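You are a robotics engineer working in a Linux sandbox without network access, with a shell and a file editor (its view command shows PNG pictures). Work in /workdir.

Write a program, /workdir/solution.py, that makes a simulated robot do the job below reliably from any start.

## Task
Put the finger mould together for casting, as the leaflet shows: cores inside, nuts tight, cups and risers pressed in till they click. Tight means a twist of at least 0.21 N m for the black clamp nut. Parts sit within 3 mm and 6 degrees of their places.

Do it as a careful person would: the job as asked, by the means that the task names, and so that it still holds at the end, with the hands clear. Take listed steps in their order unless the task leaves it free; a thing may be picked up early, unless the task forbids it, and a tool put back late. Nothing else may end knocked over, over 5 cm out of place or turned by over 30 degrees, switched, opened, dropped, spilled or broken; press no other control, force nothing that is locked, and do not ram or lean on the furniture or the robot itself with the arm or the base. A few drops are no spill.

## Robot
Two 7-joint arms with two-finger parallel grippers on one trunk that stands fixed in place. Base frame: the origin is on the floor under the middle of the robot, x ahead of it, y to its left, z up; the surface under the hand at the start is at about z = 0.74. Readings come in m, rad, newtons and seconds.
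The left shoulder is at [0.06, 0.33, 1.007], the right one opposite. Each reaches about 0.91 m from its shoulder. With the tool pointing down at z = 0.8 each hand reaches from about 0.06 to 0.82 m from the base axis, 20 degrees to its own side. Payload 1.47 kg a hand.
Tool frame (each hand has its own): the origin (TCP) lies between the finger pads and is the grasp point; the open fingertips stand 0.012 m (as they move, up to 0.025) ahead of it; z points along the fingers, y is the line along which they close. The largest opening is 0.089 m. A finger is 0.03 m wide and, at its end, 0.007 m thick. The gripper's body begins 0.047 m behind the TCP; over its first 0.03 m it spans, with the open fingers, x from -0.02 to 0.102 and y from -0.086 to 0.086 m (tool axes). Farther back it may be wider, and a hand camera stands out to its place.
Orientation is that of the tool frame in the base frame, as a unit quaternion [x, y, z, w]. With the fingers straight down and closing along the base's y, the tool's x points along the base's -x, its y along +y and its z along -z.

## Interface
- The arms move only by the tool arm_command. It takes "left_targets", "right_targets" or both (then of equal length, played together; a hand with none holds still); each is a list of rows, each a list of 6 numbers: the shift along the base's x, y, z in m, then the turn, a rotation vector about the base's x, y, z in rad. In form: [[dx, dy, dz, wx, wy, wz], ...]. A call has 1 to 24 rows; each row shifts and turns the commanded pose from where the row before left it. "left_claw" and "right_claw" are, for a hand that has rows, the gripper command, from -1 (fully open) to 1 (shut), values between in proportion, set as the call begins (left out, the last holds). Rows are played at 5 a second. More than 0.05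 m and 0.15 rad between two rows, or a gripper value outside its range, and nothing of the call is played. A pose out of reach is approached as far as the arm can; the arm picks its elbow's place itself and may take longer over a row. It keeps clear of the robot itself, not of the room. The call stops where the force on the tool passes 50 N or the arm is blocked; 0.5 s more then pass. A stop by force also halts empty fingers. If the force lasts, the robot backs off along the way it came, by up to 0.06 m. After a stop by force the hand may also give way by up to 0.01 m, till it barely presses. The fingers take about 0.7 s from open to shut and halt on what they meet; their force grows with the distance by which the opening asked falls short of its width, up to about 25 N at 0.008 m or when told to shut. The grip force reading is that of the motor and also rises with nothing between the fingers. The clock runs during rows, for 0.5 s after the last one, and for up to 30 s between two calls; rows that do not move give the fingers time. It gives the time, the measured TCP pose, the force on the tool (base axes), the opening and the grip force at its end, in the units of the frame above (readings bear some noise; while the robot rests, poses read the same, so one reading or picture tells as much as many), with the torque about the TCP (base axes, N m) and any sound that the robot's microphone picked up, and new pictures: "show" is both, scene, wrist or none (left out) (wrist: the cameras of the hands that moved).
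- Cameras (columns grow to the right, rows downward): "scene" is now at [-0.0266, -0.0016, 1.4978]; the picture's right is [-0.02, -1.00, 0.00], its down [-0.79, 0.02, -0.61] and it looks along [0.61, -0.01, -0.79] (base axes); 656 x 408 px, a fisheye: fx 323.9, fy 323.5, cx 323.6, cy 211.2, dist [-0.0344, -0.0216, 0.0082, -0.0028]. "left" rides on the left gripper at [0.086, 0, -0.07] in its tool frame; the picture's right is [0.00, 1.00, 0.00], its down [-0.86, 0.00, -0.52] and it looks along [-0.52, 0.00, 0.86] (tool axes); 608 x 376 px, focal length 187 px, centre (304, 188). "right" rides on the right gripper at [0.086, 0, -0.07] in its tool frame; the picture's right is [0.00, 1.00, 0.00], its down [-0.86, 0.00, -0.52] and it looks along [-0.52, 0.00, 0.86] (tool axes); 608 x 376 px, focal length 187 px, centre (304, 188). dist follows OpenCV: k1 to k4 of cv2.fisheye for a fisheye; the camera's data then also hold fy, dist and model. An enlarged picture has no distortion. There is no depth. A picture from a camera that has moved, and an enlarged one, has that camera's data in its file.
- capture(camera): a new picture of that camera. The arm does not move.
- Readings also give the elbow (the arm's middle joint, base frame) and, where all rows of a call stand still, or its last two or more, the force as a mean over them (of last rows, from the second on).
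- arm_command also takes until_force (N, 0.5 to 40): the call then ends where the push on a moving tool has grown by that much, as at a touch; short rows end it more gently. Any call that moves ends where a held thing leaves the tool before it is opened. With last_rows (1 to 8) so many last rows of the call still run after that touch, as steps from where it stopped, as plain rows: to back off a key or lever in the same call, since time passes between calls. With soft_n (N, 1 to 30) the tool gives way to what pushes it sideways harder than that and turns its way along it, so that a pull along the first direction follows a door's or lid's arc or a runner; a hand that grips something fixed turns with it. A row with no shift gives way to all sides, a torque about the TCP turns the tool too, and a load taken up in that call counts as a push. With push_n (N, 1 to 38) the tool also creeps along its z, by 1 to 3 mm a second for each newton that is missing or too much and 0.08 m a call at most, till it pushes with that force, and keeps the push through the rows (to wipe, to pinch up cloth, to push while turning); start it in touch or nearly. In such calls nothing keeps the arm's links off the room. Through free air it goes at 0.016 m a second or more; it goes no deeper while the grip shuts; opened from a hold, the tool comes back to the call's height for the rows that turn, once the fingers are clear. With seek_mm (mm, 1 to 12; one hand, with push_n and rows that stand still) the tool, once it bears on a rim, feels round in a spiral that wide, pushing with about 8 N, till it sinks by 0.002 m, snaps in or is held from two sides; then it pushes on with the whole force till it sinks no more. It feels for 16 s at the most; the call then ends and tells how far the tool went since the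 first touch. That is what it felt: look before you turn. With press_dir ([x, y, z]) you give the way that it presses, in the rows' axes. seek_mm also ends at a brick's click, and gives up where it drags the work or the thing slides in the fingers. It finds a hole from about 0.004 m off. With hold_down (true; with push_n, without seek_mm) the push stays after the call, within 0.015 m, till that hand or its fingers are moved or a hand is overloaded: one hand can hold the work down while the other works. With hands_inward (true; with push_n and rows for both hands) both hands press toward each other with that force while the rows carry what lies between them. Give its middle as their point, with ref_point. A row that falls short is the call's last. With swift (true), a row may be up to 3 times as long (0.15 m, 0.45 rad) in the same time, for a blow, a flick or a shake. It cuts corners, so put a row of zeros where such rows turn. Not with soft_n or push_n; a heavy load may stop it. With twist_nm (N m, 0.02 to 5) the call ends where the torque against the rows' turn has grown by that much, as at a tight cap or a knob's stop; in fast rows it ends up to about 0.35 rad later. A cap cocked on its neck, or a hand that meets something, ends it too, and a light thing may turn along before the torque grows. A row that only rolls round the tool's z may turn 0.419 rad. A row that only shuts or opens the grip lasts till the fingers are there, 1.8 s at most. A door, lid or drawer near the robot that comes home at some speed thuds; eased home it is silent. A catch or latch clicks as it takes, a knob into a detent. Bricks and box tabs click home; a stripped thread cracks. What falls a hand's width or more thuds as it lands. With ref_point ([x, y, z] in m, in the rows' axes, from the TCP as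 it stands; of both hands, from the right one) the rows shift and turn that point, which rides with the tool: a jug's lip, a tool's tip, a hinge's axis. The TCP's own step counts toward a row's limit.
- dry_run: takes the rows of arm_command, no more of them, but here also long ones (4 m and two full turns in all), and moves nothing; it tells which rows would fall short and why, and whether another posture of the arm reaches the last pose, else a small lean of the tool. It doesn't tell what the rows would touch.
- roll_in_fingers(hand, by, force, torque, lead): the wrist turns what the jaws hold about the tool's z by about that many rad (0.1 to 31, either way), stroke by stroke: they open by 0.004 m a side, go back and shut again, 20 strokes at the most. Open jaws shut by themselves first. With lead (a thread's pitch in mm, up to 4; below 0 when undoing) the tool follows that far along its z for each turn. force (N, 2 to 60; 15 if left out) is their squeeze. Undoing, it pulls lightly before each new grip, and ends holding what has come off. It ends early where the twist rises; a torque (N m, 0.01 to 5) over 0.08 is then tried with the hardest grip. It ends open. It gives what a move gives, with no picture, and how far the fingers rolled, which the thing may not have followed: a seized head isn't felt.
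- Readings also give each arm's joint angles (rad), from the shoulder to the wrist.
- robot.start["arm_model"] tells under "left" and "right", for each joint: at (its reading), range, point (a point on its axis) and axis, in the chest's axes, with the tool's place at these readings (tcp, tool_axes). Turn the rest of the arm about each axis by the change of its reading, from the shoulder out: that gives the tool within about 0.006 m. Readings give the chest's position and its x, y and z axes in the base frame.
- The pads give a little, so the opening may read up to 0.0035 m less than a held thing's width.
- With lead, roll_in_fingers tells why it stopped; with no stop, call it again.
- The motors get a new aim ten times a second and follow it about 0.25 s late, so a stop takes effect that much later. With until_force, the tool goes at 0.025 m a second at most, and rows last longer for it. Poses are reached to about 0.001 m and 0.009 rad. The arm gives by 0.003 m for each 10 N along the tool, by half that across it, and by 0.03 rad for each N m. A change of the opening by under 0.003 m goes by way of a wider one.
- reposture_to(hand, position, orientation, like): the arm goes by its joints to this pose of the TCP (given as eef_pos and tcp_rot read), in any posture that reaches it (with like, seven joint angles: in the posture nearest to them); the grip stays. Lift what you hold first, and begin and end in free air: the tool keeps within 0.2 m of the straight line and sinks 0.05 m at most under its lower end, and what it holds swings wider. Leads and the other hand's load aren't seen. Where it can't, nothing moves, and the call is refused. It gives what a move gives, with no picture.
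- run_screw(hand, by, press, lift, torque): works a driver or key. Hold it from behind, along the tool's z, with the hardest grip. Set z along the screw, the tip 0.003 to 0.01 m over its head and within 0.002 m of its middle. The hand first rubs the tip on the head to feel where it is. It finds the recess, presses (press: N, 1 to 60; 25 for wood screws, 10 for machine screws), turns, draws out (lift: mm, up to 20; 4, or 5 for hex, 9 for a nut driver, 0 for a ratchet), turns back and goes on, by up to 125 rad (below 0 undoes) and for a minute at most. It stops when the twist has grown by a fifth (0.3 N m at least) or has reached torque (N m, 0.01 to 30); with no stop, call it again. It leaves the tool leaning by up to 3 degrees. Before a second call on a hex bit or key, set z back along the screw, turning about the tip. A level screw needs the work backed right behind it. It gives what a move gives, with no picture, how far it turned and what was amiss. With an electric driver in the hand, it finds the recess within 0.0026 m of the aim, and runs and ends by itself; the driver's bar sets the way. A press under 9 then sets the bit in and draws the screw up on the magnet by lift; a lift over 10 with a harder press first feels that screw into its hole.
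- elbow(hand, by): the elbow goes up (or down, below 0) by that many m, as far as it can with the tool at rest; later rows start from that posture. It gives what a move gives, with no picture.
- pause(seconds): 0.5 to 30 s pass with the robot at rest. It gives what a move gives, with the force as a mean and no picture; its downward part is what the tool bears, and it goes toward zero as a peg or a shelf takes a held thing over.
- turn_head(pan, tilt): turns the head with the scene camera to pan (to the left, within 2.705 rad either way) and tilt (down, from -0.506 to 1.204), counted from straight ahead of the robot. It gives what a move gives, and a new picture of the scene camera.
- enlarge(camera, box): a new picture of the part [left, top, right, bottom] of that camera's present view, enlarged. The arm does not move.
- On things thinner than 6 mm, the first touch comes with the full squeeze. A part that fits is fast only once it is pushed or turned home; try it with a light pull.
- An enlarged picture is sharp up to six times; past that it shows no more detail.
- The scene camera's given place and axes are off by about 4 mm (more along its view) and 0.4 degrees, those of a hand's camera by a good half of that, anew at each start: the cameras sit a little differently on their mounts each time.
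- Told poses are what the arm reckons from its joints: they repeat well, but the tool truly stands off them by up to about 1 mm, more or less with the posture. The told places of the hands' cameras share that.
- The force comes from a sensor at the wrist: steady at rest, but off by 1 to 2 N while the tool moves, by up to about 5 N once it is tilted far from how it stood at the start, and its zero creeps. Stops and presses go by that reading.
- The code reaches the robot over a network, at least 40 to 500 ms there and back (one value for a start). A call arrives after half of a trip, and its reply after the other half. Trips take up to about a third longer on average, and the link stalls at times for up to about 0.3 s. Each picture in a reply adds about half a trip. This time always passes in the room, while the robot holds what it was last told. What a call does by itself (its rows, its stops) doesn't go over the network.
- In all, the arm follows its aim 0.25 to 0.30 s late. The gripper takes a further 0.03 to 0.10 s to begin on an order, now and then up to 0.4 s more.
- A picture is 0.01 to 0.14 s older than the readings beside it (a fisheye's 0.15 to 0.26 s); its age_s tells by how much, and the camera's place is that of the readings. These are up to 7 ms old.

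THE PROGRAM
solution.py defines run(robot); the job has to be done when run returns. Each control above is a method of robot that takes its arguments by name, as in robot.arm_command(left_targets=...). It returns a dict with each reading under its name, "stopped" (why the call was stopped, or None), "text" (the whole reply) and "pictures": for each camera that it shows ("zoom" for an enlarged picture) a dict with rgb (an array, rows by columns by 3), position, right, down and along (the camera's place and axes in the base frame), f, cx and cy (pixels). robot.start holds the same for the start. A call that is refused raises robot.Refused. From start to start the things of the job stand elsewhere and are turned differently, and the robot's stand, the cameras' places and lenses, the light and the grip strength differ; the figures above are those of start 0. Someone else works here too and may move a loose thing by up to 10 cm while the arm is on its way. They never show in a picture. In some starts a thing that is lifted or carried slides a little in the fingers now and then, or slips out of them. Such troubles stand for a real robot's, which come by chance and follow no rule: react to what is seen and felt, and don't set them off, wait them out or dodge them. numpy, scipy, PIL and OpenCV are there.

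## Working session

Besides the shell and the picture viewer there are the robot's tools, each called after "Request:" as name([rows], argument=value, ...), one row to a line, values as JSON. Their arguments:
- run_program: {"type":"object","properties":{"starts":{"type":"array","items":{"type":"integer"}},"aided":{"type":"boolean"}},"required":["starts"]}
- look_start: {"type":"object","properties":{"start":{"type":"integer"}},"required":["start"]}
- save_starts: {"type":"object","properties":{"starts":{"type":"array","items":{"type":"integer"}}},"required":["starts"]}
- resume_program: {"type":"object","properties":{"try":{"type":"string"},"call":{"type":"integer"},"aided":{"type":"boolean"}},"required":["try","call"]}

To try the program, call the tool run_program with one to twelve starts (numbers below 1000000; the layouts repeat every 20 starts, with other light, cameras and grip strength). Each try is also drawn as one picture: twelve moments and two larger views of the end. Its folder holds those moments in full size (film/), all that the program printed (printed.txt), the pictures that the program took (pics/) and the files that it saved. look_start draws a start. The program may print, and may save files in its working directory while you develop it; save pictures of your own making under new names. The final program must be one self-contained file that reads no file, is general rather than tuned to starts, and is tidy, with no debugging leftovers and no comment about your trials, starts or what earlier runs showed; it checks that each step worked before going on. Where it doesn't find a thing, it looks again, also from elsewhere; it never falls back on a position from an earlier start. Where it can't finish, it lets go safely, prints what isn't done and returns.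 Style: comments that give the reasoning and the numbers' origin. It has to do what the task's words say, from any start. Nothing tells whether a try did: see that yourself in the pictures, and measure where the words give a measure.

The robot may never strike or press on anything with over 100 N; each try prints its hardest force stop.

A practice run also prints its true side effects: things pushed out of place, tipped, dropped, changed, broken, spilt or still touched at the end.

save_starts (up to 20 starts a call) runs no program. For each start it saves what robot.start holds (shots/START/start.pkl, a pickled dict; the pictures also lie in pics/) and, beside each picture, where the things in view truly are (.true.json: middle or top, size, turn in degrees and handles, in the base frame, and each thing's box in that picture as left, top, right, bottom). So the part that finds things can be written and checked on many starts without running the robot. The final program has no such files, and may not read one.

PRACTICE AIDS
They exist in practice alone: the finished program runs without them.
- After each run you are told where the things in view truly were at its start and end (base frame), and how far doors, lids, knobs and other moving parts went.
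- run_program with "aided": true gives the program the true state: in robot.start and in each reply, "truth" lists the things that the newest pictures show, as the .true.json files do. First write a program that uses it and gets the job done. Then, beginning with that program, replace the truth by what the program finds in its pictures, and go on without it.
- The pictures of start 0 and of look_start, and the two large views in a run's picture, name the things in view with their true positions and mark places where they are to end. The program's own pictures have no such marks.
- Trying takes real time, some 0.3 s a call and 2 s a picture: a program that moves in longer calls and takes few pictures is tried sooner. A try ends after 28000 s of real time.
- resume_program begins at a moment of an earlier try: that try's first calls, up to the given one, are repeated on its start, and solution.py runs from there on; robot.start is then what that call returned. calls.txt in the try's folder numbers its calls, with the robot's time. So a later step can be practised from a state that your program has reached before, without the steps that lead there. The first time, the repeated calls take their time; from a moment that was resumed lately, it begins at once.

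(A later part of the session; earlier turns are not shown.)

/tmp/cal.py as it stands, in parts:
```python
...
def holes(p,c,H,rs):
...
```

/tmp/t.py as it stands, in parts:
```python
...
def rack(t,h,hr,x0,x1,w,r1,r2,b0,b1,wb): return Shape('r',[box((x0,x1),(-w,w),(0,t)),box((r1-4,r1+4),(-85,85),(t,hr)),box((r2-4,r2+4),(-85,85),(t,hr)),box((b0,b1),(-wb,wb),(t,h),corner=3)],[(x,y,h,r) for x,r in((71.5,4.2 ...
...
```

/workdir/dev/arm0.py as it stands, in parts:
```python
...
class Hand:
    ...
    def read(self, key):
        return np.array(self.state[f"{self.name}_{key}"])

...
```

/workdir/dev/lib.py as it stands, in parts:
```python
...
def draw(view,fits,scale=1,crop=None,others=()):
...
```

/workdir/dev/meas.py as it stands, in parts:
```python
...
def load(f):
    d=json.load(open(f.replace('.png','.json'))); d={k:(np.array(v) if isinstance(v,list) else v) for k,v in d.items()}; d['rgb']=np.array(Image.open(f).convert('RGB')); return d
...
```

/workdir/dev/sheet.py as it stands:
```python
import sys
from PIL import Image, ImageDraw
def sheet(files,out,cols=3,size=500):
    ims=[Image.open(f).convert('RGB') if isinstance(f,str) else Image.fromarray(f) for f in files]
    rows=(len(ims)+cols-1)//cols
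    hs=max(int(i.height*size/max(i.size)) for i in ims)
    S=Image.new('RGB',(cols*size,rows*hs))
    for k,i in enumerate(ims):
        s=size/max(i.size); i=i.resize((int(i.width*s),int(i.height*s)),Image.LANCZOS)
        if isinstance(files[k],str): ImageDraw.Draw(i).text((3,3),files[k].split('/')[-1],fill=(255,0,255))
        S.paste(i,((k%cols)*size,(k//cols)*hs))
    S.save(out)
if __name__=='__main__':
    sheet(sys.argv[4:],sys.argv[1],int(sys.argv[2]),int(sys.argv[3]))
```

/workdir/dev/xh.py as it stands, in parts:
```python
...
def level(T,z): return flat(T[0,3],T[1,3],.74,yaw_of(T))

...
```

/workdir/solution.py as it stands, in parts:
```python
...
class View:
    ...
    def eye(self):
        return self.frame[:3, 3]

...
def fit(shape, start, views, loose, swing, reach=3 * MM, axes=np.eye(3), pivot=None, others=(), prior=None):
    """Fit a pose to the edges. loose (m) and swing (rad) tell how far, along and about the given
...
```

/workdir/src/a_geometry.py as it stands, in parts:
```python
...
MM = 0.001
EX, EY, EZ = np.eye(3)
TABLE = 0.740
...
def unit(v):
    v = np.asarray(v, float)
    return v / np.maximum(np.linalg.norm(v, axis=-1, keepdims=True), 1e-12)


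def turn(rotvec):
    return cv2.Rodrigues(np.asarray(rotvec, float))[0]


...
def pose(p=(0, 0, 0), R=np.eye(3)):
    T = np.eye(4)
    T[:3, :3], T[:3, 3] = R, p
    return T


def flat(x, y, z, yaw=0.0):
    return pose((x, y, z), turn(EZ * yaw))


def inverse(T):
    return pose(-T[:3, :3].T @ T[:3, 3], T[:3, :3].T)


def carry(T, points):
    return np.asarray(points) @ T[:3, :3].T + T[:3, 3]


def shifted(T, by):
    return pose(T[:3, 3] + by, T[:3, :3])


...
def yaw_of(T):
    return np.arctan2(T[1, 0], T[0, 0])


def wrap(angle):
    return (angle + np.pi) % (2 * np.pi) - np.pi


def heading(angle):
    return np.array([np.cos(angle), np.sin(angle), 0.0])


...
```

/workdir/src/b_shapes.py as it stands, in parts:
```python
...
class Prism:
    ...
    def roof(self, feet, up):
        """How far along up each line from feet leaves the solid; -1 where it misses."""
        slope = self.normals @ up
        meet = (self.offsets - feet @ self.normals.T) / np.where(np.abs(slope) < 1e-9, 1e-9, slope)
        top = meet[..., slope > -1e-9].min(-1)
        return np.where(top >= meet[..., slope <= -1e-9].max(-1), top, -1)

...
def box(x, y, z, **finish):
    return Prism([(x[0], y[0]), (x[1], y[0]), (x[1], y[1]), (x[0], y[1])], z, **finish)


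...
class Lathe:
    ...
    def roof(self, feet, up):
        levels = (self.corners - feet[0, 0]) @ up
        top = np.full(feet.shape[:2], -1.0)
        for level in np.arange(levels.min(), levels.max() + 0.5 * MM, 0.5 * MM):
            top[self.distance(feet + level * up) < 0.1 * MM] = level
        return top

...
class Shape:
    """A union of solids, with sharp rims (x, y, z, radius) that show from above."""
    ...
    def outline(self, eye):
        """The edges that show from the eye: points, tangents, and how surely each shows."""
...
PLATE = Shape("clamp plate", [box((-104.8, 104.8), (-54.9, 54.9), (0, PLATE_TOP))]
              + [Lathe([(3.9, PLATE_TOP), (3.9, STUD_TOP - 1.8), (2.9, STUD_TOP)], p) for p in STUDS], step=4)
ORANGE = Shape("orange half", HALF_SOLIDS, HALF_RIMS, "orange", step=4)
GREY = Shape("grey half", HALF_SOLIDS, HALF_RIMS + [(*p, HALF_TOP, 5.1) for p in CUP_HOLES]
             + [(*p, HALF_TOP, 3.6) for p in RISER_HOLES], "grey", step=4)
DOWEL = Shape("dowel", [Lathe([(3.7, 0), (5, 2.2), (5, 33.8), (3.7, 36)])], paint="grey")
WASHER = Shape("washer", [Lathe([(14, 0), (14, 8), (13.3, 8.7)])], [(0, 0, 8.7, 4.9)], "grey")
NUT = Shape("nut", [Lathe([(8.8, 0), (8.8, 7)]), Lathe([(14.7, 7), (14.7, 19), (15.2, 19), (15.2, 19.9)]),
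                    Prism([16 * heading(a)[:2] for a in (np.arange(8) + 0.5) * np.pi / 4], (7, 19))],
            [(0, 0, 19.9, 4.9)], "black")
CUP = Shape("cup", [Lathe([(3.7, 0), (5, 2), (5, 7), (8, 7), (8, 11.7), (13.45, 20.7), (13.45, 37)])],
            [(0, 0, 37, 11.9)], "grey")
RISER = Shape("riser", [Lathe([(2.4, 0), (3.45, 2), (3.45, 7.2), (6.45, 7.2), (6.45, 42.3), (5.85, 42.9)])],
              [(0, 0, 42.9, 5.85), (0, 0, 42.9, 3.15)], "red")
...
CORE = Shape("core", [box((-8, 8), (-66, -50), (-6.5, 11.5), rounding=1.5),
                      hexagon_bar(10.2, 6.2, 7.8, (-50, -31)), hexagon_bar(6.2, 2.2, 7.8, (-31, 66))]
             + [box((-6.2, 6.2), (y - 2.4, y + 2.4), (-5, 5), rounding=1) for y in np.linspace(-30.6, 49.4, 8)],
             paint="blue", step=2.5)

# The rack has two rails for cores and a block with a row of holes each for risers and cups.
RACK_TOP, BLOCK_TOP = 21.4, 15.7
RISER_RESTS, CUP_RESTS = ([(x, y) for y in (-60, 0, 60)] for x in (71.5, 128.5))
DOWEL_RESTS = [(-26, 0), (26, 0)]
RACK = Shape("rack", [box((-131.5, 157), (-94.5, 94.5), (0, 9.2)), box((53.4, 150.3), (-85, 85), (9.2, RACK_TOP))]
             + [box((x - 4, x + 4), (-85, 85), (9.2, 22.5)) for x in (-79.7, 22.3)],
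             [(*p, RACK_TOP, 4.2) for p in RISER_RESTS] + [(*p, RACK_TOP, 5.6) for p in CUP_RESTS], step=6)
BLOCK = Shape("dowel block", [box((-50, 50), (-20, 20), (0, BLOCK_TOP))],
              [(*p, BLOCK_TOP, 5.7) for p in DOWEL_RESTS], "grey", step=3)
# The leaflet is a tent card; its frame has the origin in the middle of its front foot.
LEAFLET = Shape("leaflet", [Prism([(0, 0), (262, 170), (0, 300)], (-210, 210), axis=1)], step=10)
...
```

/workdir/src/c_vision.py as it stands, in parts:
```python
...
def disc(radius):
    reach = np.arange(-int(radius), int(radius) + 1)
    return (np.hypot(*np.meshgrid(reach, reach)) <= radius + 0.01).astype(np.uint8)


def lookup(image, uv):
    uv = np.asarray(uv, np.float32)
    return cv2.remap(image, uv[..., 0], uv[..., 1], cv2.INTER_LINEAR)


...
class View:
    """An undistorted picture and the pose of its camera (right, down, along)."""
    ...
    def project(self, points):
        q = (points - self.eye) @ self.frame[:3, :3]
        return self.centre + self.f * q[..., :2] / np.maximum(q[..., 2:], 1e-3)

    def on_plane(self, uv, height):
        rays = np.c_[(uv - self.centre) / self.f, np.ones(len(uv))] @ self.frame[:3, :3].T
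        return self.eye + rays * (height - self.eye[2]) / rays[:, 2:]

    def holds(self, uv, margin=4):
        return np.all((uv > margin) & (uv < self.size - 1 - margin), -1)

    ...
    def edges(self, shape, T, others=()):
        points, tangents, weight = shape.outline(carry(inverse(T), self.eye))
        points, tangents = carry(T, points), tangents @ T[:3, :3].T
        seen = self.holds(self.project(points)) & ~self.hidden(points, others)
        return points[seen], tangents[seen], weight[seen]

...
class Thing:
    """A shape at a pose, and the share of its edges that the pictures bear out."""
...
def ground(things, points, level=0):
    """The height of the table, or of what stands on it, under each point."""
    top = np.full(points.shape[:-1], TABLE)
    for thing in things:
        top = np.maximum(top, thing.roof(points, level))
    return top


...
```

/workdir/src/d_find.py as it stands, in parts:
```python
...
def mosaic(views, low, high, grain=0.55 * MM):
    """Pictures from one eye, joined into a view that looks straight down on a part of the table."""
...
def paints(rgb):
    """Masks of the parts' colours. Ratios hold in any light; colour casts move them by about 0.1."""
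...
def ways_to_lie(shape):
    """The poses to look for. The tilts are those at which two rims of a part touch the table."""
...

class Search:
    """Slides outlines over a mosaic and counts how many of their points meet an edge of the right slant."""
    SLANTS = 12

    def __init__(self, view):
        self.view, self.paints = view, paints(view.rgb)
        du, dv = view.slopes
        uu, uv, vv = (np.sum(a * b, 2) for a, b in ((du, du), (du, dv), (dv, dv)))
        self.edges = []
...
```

View /workdir/pics/a.png

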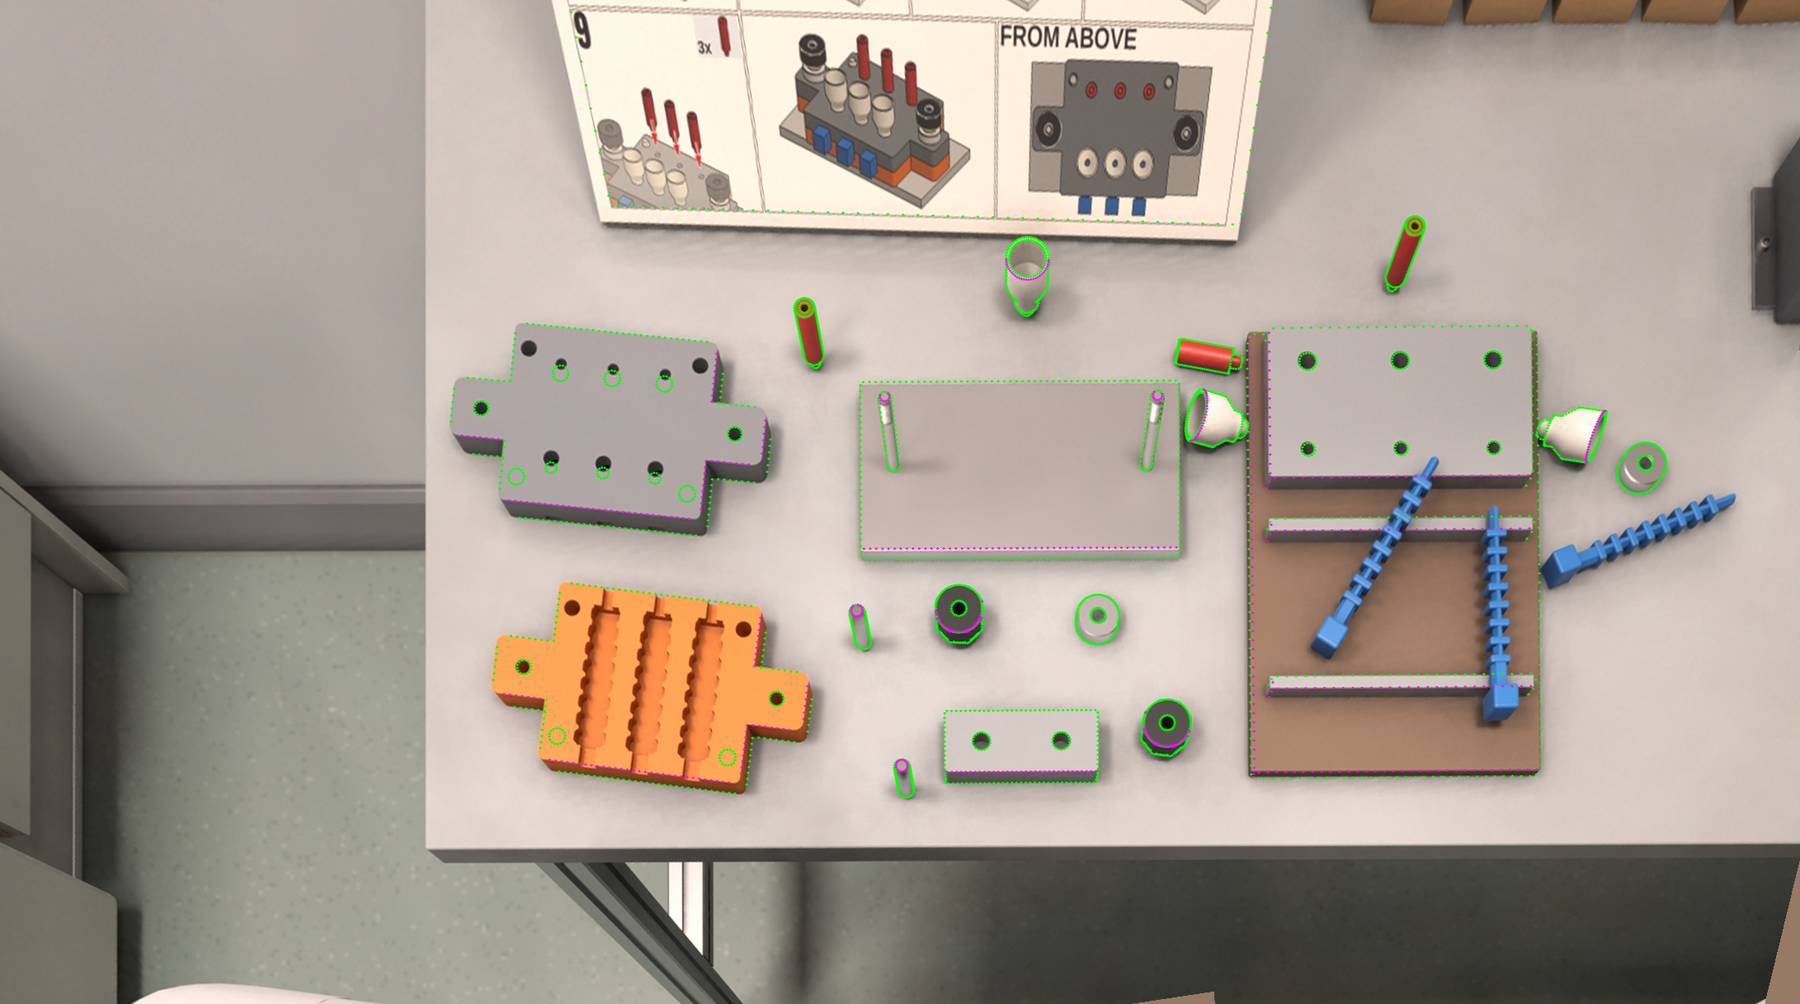

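```bash
cd /workdir; python - <<'E'
s=open('src/d_find.py').read()
s=s[:s.index('class Search:')]+'''def settle(thing, views, others=(), reach=3 * MM):
    """Fit a thing that rests on something level. A core rests on anything, at any slant."""
    if thing.shape is CORE:
        return fit(CORE, thing.pose, views, 0.01, 0.15, reach, others=others)
    upright = thing.pose[2, 2] > 0.99
    return fit(thing.shape, thing.pose, views, (0.02, 0.02, 0.0005 if upright else 0.0015),
               (0.004, 0.004, 0.3) if upright else (0.04, 0.04, 0.3), reach, others=others)


def best(things):
    return max(things, key=lambda thing: thing.score)


def core_poses(head, tip, eye, slack):
    """Poses of a core whose ends are seen from the eye in line with these two points."""
    poses = []
    for head_height in TABLE + np.arange(0, 76, 3) * MM:
        for tip_height in TABLE + np.arange(0, 140, 3) * MM:
            a, b = (eye + (p - eye) * (z - eye[2]) / (p[2] - eye[2]) for p, z in ((head, head_height), (tip, tip_height)))
            if abs(np.linalg.norm(b - a) - CORE_LENGTH) < slack:
                y = unit(b - a)
                x = unit(np.cross(y, EZ + 1e-6 * EX))
                poses.append(pose((a + b) / 2, np.array([x, y, np.cross(x, y)]).T))
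    return poses


def rolled(T):
    return [T @ pose(R=turn(EY * k * np.pi / 2)) for k in range(4)]


class Search:
    """Slides outlines over a mosaic and counts how many of their points meet an edge of the right slant."""
    SLANTS = 12

    def __init__(self, view):
        self.view, self.paints = view, paints(view.rgb)
        du, dv = view.slopes
        uu, uv, vv = (np.einsum("ijk,ijk->ij", a, b) for a, b in ((du, du), (du, dv), (dv, dv)))
        self.edges = np.zeros((self.SLANTS, *uu.shape), np.uint8)
        for k in range(self.SLANTS):
            c, s = (float(v) for v in heading(k * np.pi / self.SLANTS)[:2])
            across = np.maximum(uu * c * c + 2 * uv * c * s + vv * s * s, 0)
            strength = np.maximum(np.sqrt(across) - 1.5 * np.sqrt(np.maximum(uu + vv - across, 0)), 0)
            strength *= strength > 0.4 * cv2.dilate(strength, np.ones((9, 9)))
            self.edges[k] = 255 * strength ** 2 / (strength ** 2 + float(1.5 * view.faint) ** 2)
        for blind in view.blinds:
            self.claim(blind, True)

    def claim(self, thing, whole):
        """What one thing explains can't count for another: its edges, or all that it covers."""
        used = np.zeros(self.edges.shape[1:], np.uint8)
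        for solid in thing.shape.solids if whole else ():
            corners = self.view.project(carry(thing.pose, solid.corners)).clip(-1e4, 1e4)
            cv2.fillConvexPoly(used, cv2.convexHull(corners.astype(np.int32)), 1)
        for mask in self.paints.values():
            mask[used > 0] = 0
        points, tangents, _ = self.view.edges(thing.shape, thing.pose)
        dashes = self.view.project(points[:, None] + tangents[:, None] * thing.shape.step * np.array([[-0.5], [0.5]]))
        cv2.polylines(used, dashes.round().astype(np.int32), False, 1, 5)
        self.edges[:, used > 0] = 0

    def scores(self, maps, shape, T, places):
        """The match of the shape at T, shifted to each of these places, which lie on one level."""
        view, centre = self.view, places.mean(0)
        points, tangents, weight = shape.outline(carry(inverse(T), view.eye - centre))
        points, tangents = carry(T, points) + centre, tangents @ T[:3, :3].T
        pick = np.flatnonzero(view.holds(view.project(points), -300))
        pick = pick[::max(1, len(pick) // 45)]
        if len(pick) < 10:
            return np.zeros(len(places))
        uv = view.project(points[pick])
        along = view.project(points[pick] + MM * tangents[pick]) - uv
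        slant = np.round(np.arctan2(along[:, 0], -along[:, 1]) * self.SLANTS / np.pi) % self.SLANTS
        # Looking straight down, a shift over the table is a shift in the picture, scaled by the height.
        scale = np.float32(view.f / (points[pick, 2] - view.eye[2]))
        u, v = (np.outer(np.float32(places[:, 1 - k] - centre[1 - k]), scale) + np.float32(uv[:, k]) for k in (0, 1))
        v = v.clip(0, int(view.size[1]) - 1) + np.float32(slant * view.size[1])
        return cv2.remap(maps, u, v, cv2.INTER_NEAREST) @ np.float32(weight[pick] / weight[pick].sum()) / 127 - 1

    def candidates(self, shape, poses, floor, count):
        """The likeliest poses of a shape; floor gives the height of the ground at given points."""
        view, big = self.view, shape.radius > 0.05
        # Big shapes are tried in coarser steps. Where edges are dense any outline meets some,
        # so the local mean is taken off.
        step, spread = (7, 11) if big else (3, 5)
        wide = (cv2.dilate(edges, np.ones((spread, spread))) for edges in self.edges)
        maps = np.vstack([cv2.addWeighted(w, 0.5, cv2.blur(w, (31, 31)), -0.3, 127) for w in wide])
        likely = self.paints[shape.paint] if shape.paint else np.ones_like(self.paints["grey"])
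        likely = cv2.dilate(likely, np.ones((13, 13)))
        if not big:
            likely *= cv2.blur(self.edges.max(0), (41, 41)) > 16
        uv = np.argwhere(likely[::step, ::step])[:, ::-1] * step
        places = view.on_plane(uv, TABLE + min(shape.middle[2], 0.02))
        places[:, 2] = floor(places)
        # An outline changes with the angle of view, so it is drawn anew for each patch of the table.
        patches = np.floor(places[:, :2] / (view.eye[2] - TABLE) / (0.6 if big else 0.33)) @ [1, 100]
        patches += 1e4 * np.round(places[:, 2] / (3 * MM))
        top, which = np.zeros(len(places)), np.zeros(len(places), int)
        for patch in np.unique(patches):
            near = np.flatnonzero(patches == patch)[:32000]
            table = np.array([self.scores(maps, shape, T, places[near]) for T in poses])
            top[near], which[near] = table.max(0), table.argmax(0)
        found = []
        while len(found) < count and top.max(initial=0) > 0.2:
            k = top.argmax()
            found.append(Thing(shape, shifted(poses[which[k]], places[k]), top[k]))
            top[np.linalg.norm(places - places[k], axis=1) < 0.012] = 0
        return found

    def large(self, shape, height=0):
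        """The one thing of this shape, standing at this height (mm), or None."""
        guesses = self.candidates(shape, ways_to_lie(shape), lambda places: TABLE + height * MM, 3)
        if shape in (ORANGE, GREY):
            guesses += [Thing(shape, guess.pose @ flat(0, 0, 0, np.pi)) for guess in guesses]
        if shape is LEAFLET:
            # A printed line runs just inside the card's edge; a fit from the front meets the edge first.
            guesses = [settle(Thing(shape, shifted(guess.pose, -0.01 * EX)), [self.view], reach=8 * MM) for guess in guesses[:1]]
        thing = best([settle(guess, [self.view], reach=4 * MM) for guess in guesses] + [Thing(shape, None, 0)])
        if thing.score < 0.4:
            return None
        self.claim(thing, shape is LEAFLET)
        return thing

    def small(self, shape, count, bases, refuted):
        """Up to count parts of this shape that stand or lie on the table or on the bases."""
        guesses = self.candidates(shape, ways_to_lie(shape), lambda places: ground(bases, places), count + 4)
        guesses += [Thing(shape, base.pose @ pose(np.array(seat) * MM)) for base in bases
                    for seat in SEATS.get((base.shape, shape), ())]
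        fits = [settle(guess, [self.view], bases, 2 * MM) for guess in guesses]
        for thing, guess in zip(fits, guesses):
            painted = lookup(self.paints[shape.paint], self.view.project(carry(thing.pose, shape.body))[None]).mean()
            thing.score = (thing.score + min(guess.score, 0.65)) / 2 * min(1, painted / 0.6)
        found = []
        for thing in sorted(fits, key=lambda thing: -thing.score):
            taken = [other for other in refuted if other.shape is shape] + found
            if thing.score > 0.5 and len(found) < count and all(apart(thing, other) for other in taken):
                found.append(thing)
                self.claim(thing, True)
        return found

    def blue_bars(self):
        """The two ends (head first) of each straight blue bar that is about as long as a core."""
        blue = self.paints["blue"]
        self.edges[:, cv2.dilate(blue, disc(3)) > 0] = 0
        thin = blue > cv2.dilate(cv2.erode(blue, np.ones((55, 55))), np.ones((95, 95)))
        points = self.view.on_plane(2.0 * np.argwhere(thin[::2, ::2])[:, ::-1], TABLE + 0.015)
        bars, chance = [], np.random.default_rng(0)
        while len(points) > 300 and len(bars) < 8:
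            a, b = points[chance.integers(len(points), size=(2, 600))]
            sample = points[::max(1, len(points) // 1500)] - (a + b)[:, None] / 2
            along = np.sum(sample * unit(b - a)[:, None], 2)
            k = np.argmax(np.sum((np.sum(sample ** 2, 2) - along ** 2 < 0.007 ** 2) & (np.abs(along) < 0.07), 1))
            middle, way = (a[k] + b[k]) / 2, unit(b[k] - a[k])
            for _ in range(4):
                along = (points - middle) @ way
                aside = np.linalg.norm(np.cross(points - middle, way), axis=1)
                own = (aside < 0.015) & (np.abs(along) < 0.095)
                middle = points[own].mean(0)
                way = np.linalg.svd(points[own] - middle, full_matrices=False)[2][0]
            along = np.sort((points[own] - middle) @ way)
            run = max(np.split(along, np.flatnonzero(np.diff(along) > 0.008) + 1), key=len)
            if np.sum(run < run[0] + 0.02) < np.sum(run > run[-1] - 0.02):
                run, way = -run[::-1], -way
            bars.append((middle + way * (run[0] + 3 * MM), middle + way * (run[-1] - MM)))
            points = points[~own]
        return bars

    def cores(self, bars, count, things):
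        """A bar's place along the line of sight is taken as the lowest at which it clears the other things."""
        found = []
        for head, tip in bars:
            if any(thing.shape is CORE and np.linalg.norm(thing.middle - (head + tip) / 2) < 0.025 for thing in things):
                continue
            poses = core_poses(head, tip, self.view.eye, 6 * MM)
            if poses:
                spine = np.array([carry(T, np.outer(np.linspace(-0.06, 0.06, 25), EY)) for T in poses])
                sunk = np.max(ground(things, spine) + 4 * MM - spine[..., 2], 1)
                T = poses[np.argmin(spine[..., 2].mean(1) + 5 * np.maximum(sunk, 0))]
                found.append(best([fit(CORE, R, [self.view], (0.01, 0.01, 0.002), 0.04, 4 * MM) for R in rolled(T)]))
        return sorted([core for core in found if core.score > 0.3], key=lambda core: -core.score)[:count]

    def clutter(self, rack):
        """Boxes over the big dark patches beyond the rack: the pump and its like, up to 0.13 m tall."""
        self.claim(rack, True)
        dark = cv2.morphologyEx(cv2.morphologyEx(self.paints["dark"], cv2.MORPH_CLOSE, disc(6)), cv2.MORPH_OPEN, np.ones((35, 35)))
        boxes = []
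        for u, v, width, height, _ in cv2.connectedComponentsWithStats(dark)[2][1:]:
            near, far = self.view.on_plane(np.array([[u, v + height], [u + width, v]]), TABLE)
            if near[0] > rack.middle[0] and near[1] < rack.middle[1] - 0.11:
                x, y, _ = (far - near) / MM
                solid = box((0, max(x, 150)), (min(y, -300), 0), (0, 130))
                boxes.append(Thing(Shape("clutter", [solid], step=50), pose(near)))
        return boxes


def apart(a, b):
    """Whether two small things can both be where they are said to be."""
    return np.linalg.norm(a.middle - b.middle) > 0.4 * (np.min(a.shape.high - a.shape.low) + np.min(b.shape.high - b.shape.low))
'''
open('src/d_find.py','w').write(s)
s=open('src/b_shapes.py').read()
s=s.replace('''             paint="blue", step=2.5)
''','''             paint="blue", step=2.5)
CORE_LENGTH = 0.132
''')
s=s.replace('''# The leaflet is a tent card''','''# Where parts may stand in those holes.
SEATS = {(BLOCK, DOWEL): [(*p, 3) for p in DOWEL_RESTS], (RACK, CUP): [(*p, RACK_TOP - 7) for p in CUP_RESTS],
         (RACK, RISER): [(*p, RACK_TOP - 7) for p in RISER_RESTS]}

# The leaflet is a tent card''').replace("\n\n# Where parts may","\n# Where parts may")
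open('src/b_shapes.py','w').write(s)
E
cat > dev/t_find.py <<'E'
exec(open('dev/lib.py').read())
def tiles(n): return [e['pic'] for e in pickle.load(open(f'runs/{"005" if n<10 else "006"}_start{n}/log.pkl','rb')) if e['tag']=='tile']
def scene(n): return mosaic([View(p) for p in tiles(n)],(0.17,-0.52),(0.84,0.68))
NAMES={'clamp plate':PLATE,'orange mould half':ORANGE,'grey mould half':GREY,'finger core':CORE,'steel dowel':DOWEL,'clamp washer':WASHER,'pouring cup':CUP,'vent riser':RISER,'black clamp nut':NUT}
def truth(n):
    out={}
    for f in glob.glob(f'shots/{n}/pics/*.true.json'):
        d=json.load(open(f))
        for t in (d if isinstance(d,list) else d.get('things',d)):
            if t['name'] in NAMES: out[tuple(t['centre'])]=t
    return list(out.values())
def find_all(v):
    S=Search(v); big=[S.large(s) for s in (LEAFLET,RACK,ORANGE,GREY,PLATE,BLOCK)]; big=[b for b in big if b]
    bars=S.blue_bars(); small=[]
    for shape,c in ((NUT,2),(RISER,3),(CUP,3),(WASHER,2),(DOWEL,2)): small+=S.small(shape,c,big[1:],[])
    return big+small+S.cores(bars,3,big[1:]+small)+S.clutter(big[1])
if __name__=='__main__':
  for n in map(int,sys.argv[1:]):
    t0=time.time(); v=scene(n); th=find_all(v); t1=time.time()-t0; tr=truth(n)
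    pickle.dump([(t.shape.name,t.pose,t.score,t.shape.low,t.shape.high) for t in th],open(f'dev/found{n}.pkl','wb'))
    pairs=[(t,min([x for x in th if x.shape is NAMES[t['name']]] or [Thing(DOWEL,np.eye(4),0)],key=lambda x:np.linalg.norm(x.middle-t['centre']))) for t in tr]
    A=np.array([[*x.middle[:2],1] for t,x in pairs]); E=np.array([t['centre']-x.middle for t,x in pairs]); ok=(np.linalg.norm(E-np.median(E,0),axis=1)<.008)&np.array([x.shape is not CORE for t,x in pairs])
    r=(E-A@np.linalg.lstsq(A[ok],E[ok],rcond=None)[0])*1000; bad=[]
    for (t,x),e in zip(pairs,r):
        tilt=np.degrees(np.arccos(np.clip(x.pose[2,2],-1,1))); dy=np.degrees(wrap(yaw_of(x.pose)-np.radians(t['yaw'])))
        if np.linalg.norm(e)>2.5 or abs(tilt-t['tilt'])>8 or (x.shape in (ORANGE,GREY) and abs(dy)>3): bad.append(f"{x.shape.name}{e.round().astype(int).tolist()} tilt {tilt:.0f}/{t['tilt']} s{x.score:.2f}")
    print(n,f'{t1:.0f}s n={len(th)} off',(np.median(E,0)*1000).round(),'min',{s.name[:3]:round(float(min([x.score for x in th if x.shape is s] or [0])),2) for s in (LEAFLET,RACK,BLOCK,PLATE,GREY,NUT,CUP,WASHER,DOWEL,CORE)},bad,flush=True)
    cv2.imwrite(f'pics/find{n}.jpg',draw(v,th)[...,::-1])
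E
export OMP_NUM_THREADS=1; (python dev/t_find.py 0 1 2 3 4 5 6 7 8 9 > /tmp/f1 2>&1 & python dev/t_find.py 10 11 12 13 14 15 16 17 18 19 > /tmp/f2 2>&1; wait); cat /tmp/f1 /tmp/f2 | sed "s/'//g"
```

```text
0 25s n=22 off [ 4.  5. -0.] min {lea: 0.9, rac: 0.72, dow: 0.73, cla: 0.82, gre: 0.97, nut: 0.74, cup: 0.71, was: 0.75, cor: 0.46} [core[39, -5, -15] tilt 34/0 s0.46, riser[1, 260, 15] tilt 90/0 s0.80]
1 23s n=23 off [-2.  5. -0.] min {lea: 0.88, rac: 0.8, dow: 0.71, cla: 0.87, gre: 0.97, nut: 0.74, cup: 0.76, was: 0.69, cor: 0.64} [core[-2, 3, 4] tilt 1/3 s0.82, core[-1, 1, 1] tilt 91/1 s0.64]
2 22s n=21 off [ 5. -2. -0.] min {lea: 0.71, rac: 0.9, dow: 0.74, cla: 0.86, gre: 0.94, nut: 0.68, cup: 0.7, was: 0.72, cor: 0.75} [core[1, -1, -2] tilt 1/0 s0.75, core[1, -1, -2] tilt 1/0 s0.81, washer[-91, -109, 0] tilt 0/0 s0.72, cup[166, -22, 0] tilt 0/0 s0.77]
3 21s n=22 off [-2. -9. -0.] min {lea: 0.87, rac: 0.78, dow: 0.76, cla: 0.87, gre: 0.98, nut: 0.73, cup: 0.64, was: 0.7, cor: 0.79} [core[-7, 0, 10] tilt 3/10 s0.79, core[2, -1, -2] tilt 1/0 s0.80]
4 24s n=23 off [-1.  4. -0.] min {lea: 0.92, rac: 0.78, dow: 0.76, cla: 0.82, gre: 0.95, nut: 0.73, cup: 0.76, was: 0.74, cor: 0.8} [dowel[-12, 0, 13] tilt 91/0 s0.76, riser[-14, -2, 15] tilt 90/0 s0.75, riser[-94, -139, -15] tilt 0/90 s0.75]
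5 23s n=22 off [-3. -2. -0.] min {lea: 0.86, rac: 0.6, dow: 0.73, cla: 0.76, gre: 0.95, nut: 0.67, cup: 0.76, was: 0.66, cor: 0.76} [core[1, -1, 3] tilt 178/0 s0.79]
6 27s n=25 off [ 7. -4. -0.] min {lea: 0.0, rac: 0.77, dow: 0.73, cla: 0.81, gre: 0.98, nut: 0.71, cup: 0.75, was: 0.67, cor: 0.37} [core[28, 108, 16] tilt 1/26 s0.81, riser[-6, 1, 9] tilt 0/0 s0.71]
7 25s n=22 off [ 3. -4. -0.] min {lea: 0.83, rac: 0.85, dow: 0.65, cla: 0.87, gre: 0.97, nut: 0.77, cup: 0.76, was: 0.7, cor: 0.8} [dowel[-205, 131, 0] tilt 0/0 s0.70]
8 22s n=21 off [ 6. -0. -0.] min {lea: 0.68, rac: 0.86, dow: 0.66, cla: 0.83, gre: 0.98, nut: 0.76, cup: 0.65, was: 0.65, cor: 0.34} [core[15, -7, -24] tilt 149/1 s0.34, dowel[-299, -199, 0] tilt 0/0 s0.72, washer[-289, 66, 0] tilt 0/0 s0.65, riser[163, 157, -9] tilt 90/90 s0.75, cup[-3, -83, 0] tilt 0/0 s0.77]
9 22s n=21 off [ 2.  0. -0.] min {lea: 0.83, rac: 0.87, dow: 0.66, cla: 0.85, gre: 0.97, nut: 0.74, cup: 0.76, was: 0.75, cor: 0.75} [core[2, -1, -2] tilt 1/0 s0.75, core[-2, 2, 4] tilt 4/7 s0.85, washer[173, -491, 0] tilt 0/0 s0.75]
10 25s n=22 off [-3. -5.  0.] min {lea: 0.0, rac: 0.75, dow: 0.75, cla: 0.88, gre: 0.98, nut: 0.71, cup: 0.73, was: 0.68, cor: 0.79} [core[-4, 1, 9] tilt 1/1 s0.82, core[-14, 5, 19] tilt 2/0 s0.79, core[-4, 2, 8] tilt 1/2 s0.82, dowel[-26, 6, 0] tilt 0/0 s0.75, washer[-79, -164, 0] tilt 0/0 s0.68, cup[-8, 3, 9] tilt 0/0 s0.73, riser[-16, 6, 15] tilt 89/0 s0.73]
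11 21s n=22 off [ 1.  1. -0.] min {lea: 0.93, rac: 0.74, dow: 0.73, cla: 0.85, gre: 0.91, nut: 0.73, cup: 0.63, was: 0.71, cor: 0.79} [core[-10, 8, 13] tilt 6/8 s0.79, cup[-5, 4, 9] tilt 0/0 s0.76, cup[-18, 2, 7] tilt 69/0 s0.63]
12 23s n=23 off [4. 3. 0.] min {lea: 0.0, rac: 0.58, dow: 0.68, cla: 0.5, gre: 0.45, nut: 0.77, cup: 0.73, was: 0.64, cor: 0.81} [orange half[0, 0, 0] tilt 0/0 s0.52, core[-10, 4, 19] tilt 1/0 s0.82, core[-9, 6, 19] tilt 2/0 s0.85, cup[-5, 1, 9] tilt 0/0 s0.78, riser[-12, 6, 15] tilt 92/0 s0.70]
13 27s n=23 off [-1.  8. -0.] min {lea: 0.63, rac: 0.8, dow: 0.67, cla: 0.87, gre: 0.97, nut: 0.66, cup: 0.74, was: 0.73, cor: 0.65} [core[-9, 6, 15] tilt 4/0 s0.65, core[-1, 1, 3] tilt 9/16 s0.76, dowel[96, -80, -13] tilt 0/90 s0.76]
14 21s n=23 off [ 4. -7. -0.] min {lea: 0.82, rac: 0.77, dow: 0.73, cla: 0.88, gre: 0.98, nut: 0.73, cup: 0.61, was: 0.66, cor: 0.7} [core[2, 0, -2] tilt 0/0 s0.79, core[-1, 1, 3] tilt 91/90 s0.70]
15 25s n=23 off [-0. -1. -0.] min {lea: 0.93, rac: 0.82, dow: 0.75, cla: 0.86, gre: 0.96, nut: 0.74, cup: 0.59, was: 0.67, cor: 0.73} [core[-5, 3, 6] tilt 6/8 s0.79, dowel[-241, 81, 0] tilt 0/0 s0.75, riser[-14, -5, 15] tilt 92/0 s0.75, cup[-47, 204, 0] tilt 0/0 s0.77]
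16 28s n=23 off [-4. -1. -0.] min {lea: 0.85, rac: 0.68, dow: 0.77, cla: 0.74, gre: 0.62, nut: 0.74, cup: 0.76, was: 0.66, cor: 0.7} [core[-3, 1, 2] tilt 89/90 s0.70, riser[-15, -4, 15] tilt 91/0 s0.76, riser[-15, 5, 15] tilt 89/0 s0.75]
17 25s n=23 off [-1.  3. -0.] min {lea: 0.94, rac: 0.71, dow: 0.72, cla: 0.84, gre: 0.97, nut: 0.71, cup: 0.69, was: 0.72, cor: 0.7} [washer[-39, -188, 0] tilt 0/0 s0.72, cup[280, -265, -7] tilt 0/69 s0.77]
18 24s n=22 off [-8. -1. -0.] min {lea: 0.0, rac: 0.82, dow: 0.7, cla: 0.79, gre: 0.95, nut: 0.75, cup: 0.74, was: 0.6, cor: 0.74} [core[-8, 3, 15] tilt 8/6 s0.83, core[-10, 6, 18] tilt 3/0 s0.84, riser[-59, -17, 0] tilt 0/0 s0.76]
19 26s n=24 off [ 0. -2. -0.] min {lea: 0.83, rac: 0.89, dow: 0.76, cla: 0.87, gre: 0.99, nut: 0.75, cup: 0.78, was: 0.6, cor: 0.81} [core[-3, 1, 5] tilt 4/6 s0.82, core[0, 0, 5] tilt 172/8 s0.81]
```

```bash
cd /workdir
python dev/sheet.py pics/a.png 2 950 pics/find8.jpg pics/find12.jpg pics/find6.jpg pics/find2.jpg
```

```text
(no output)
```

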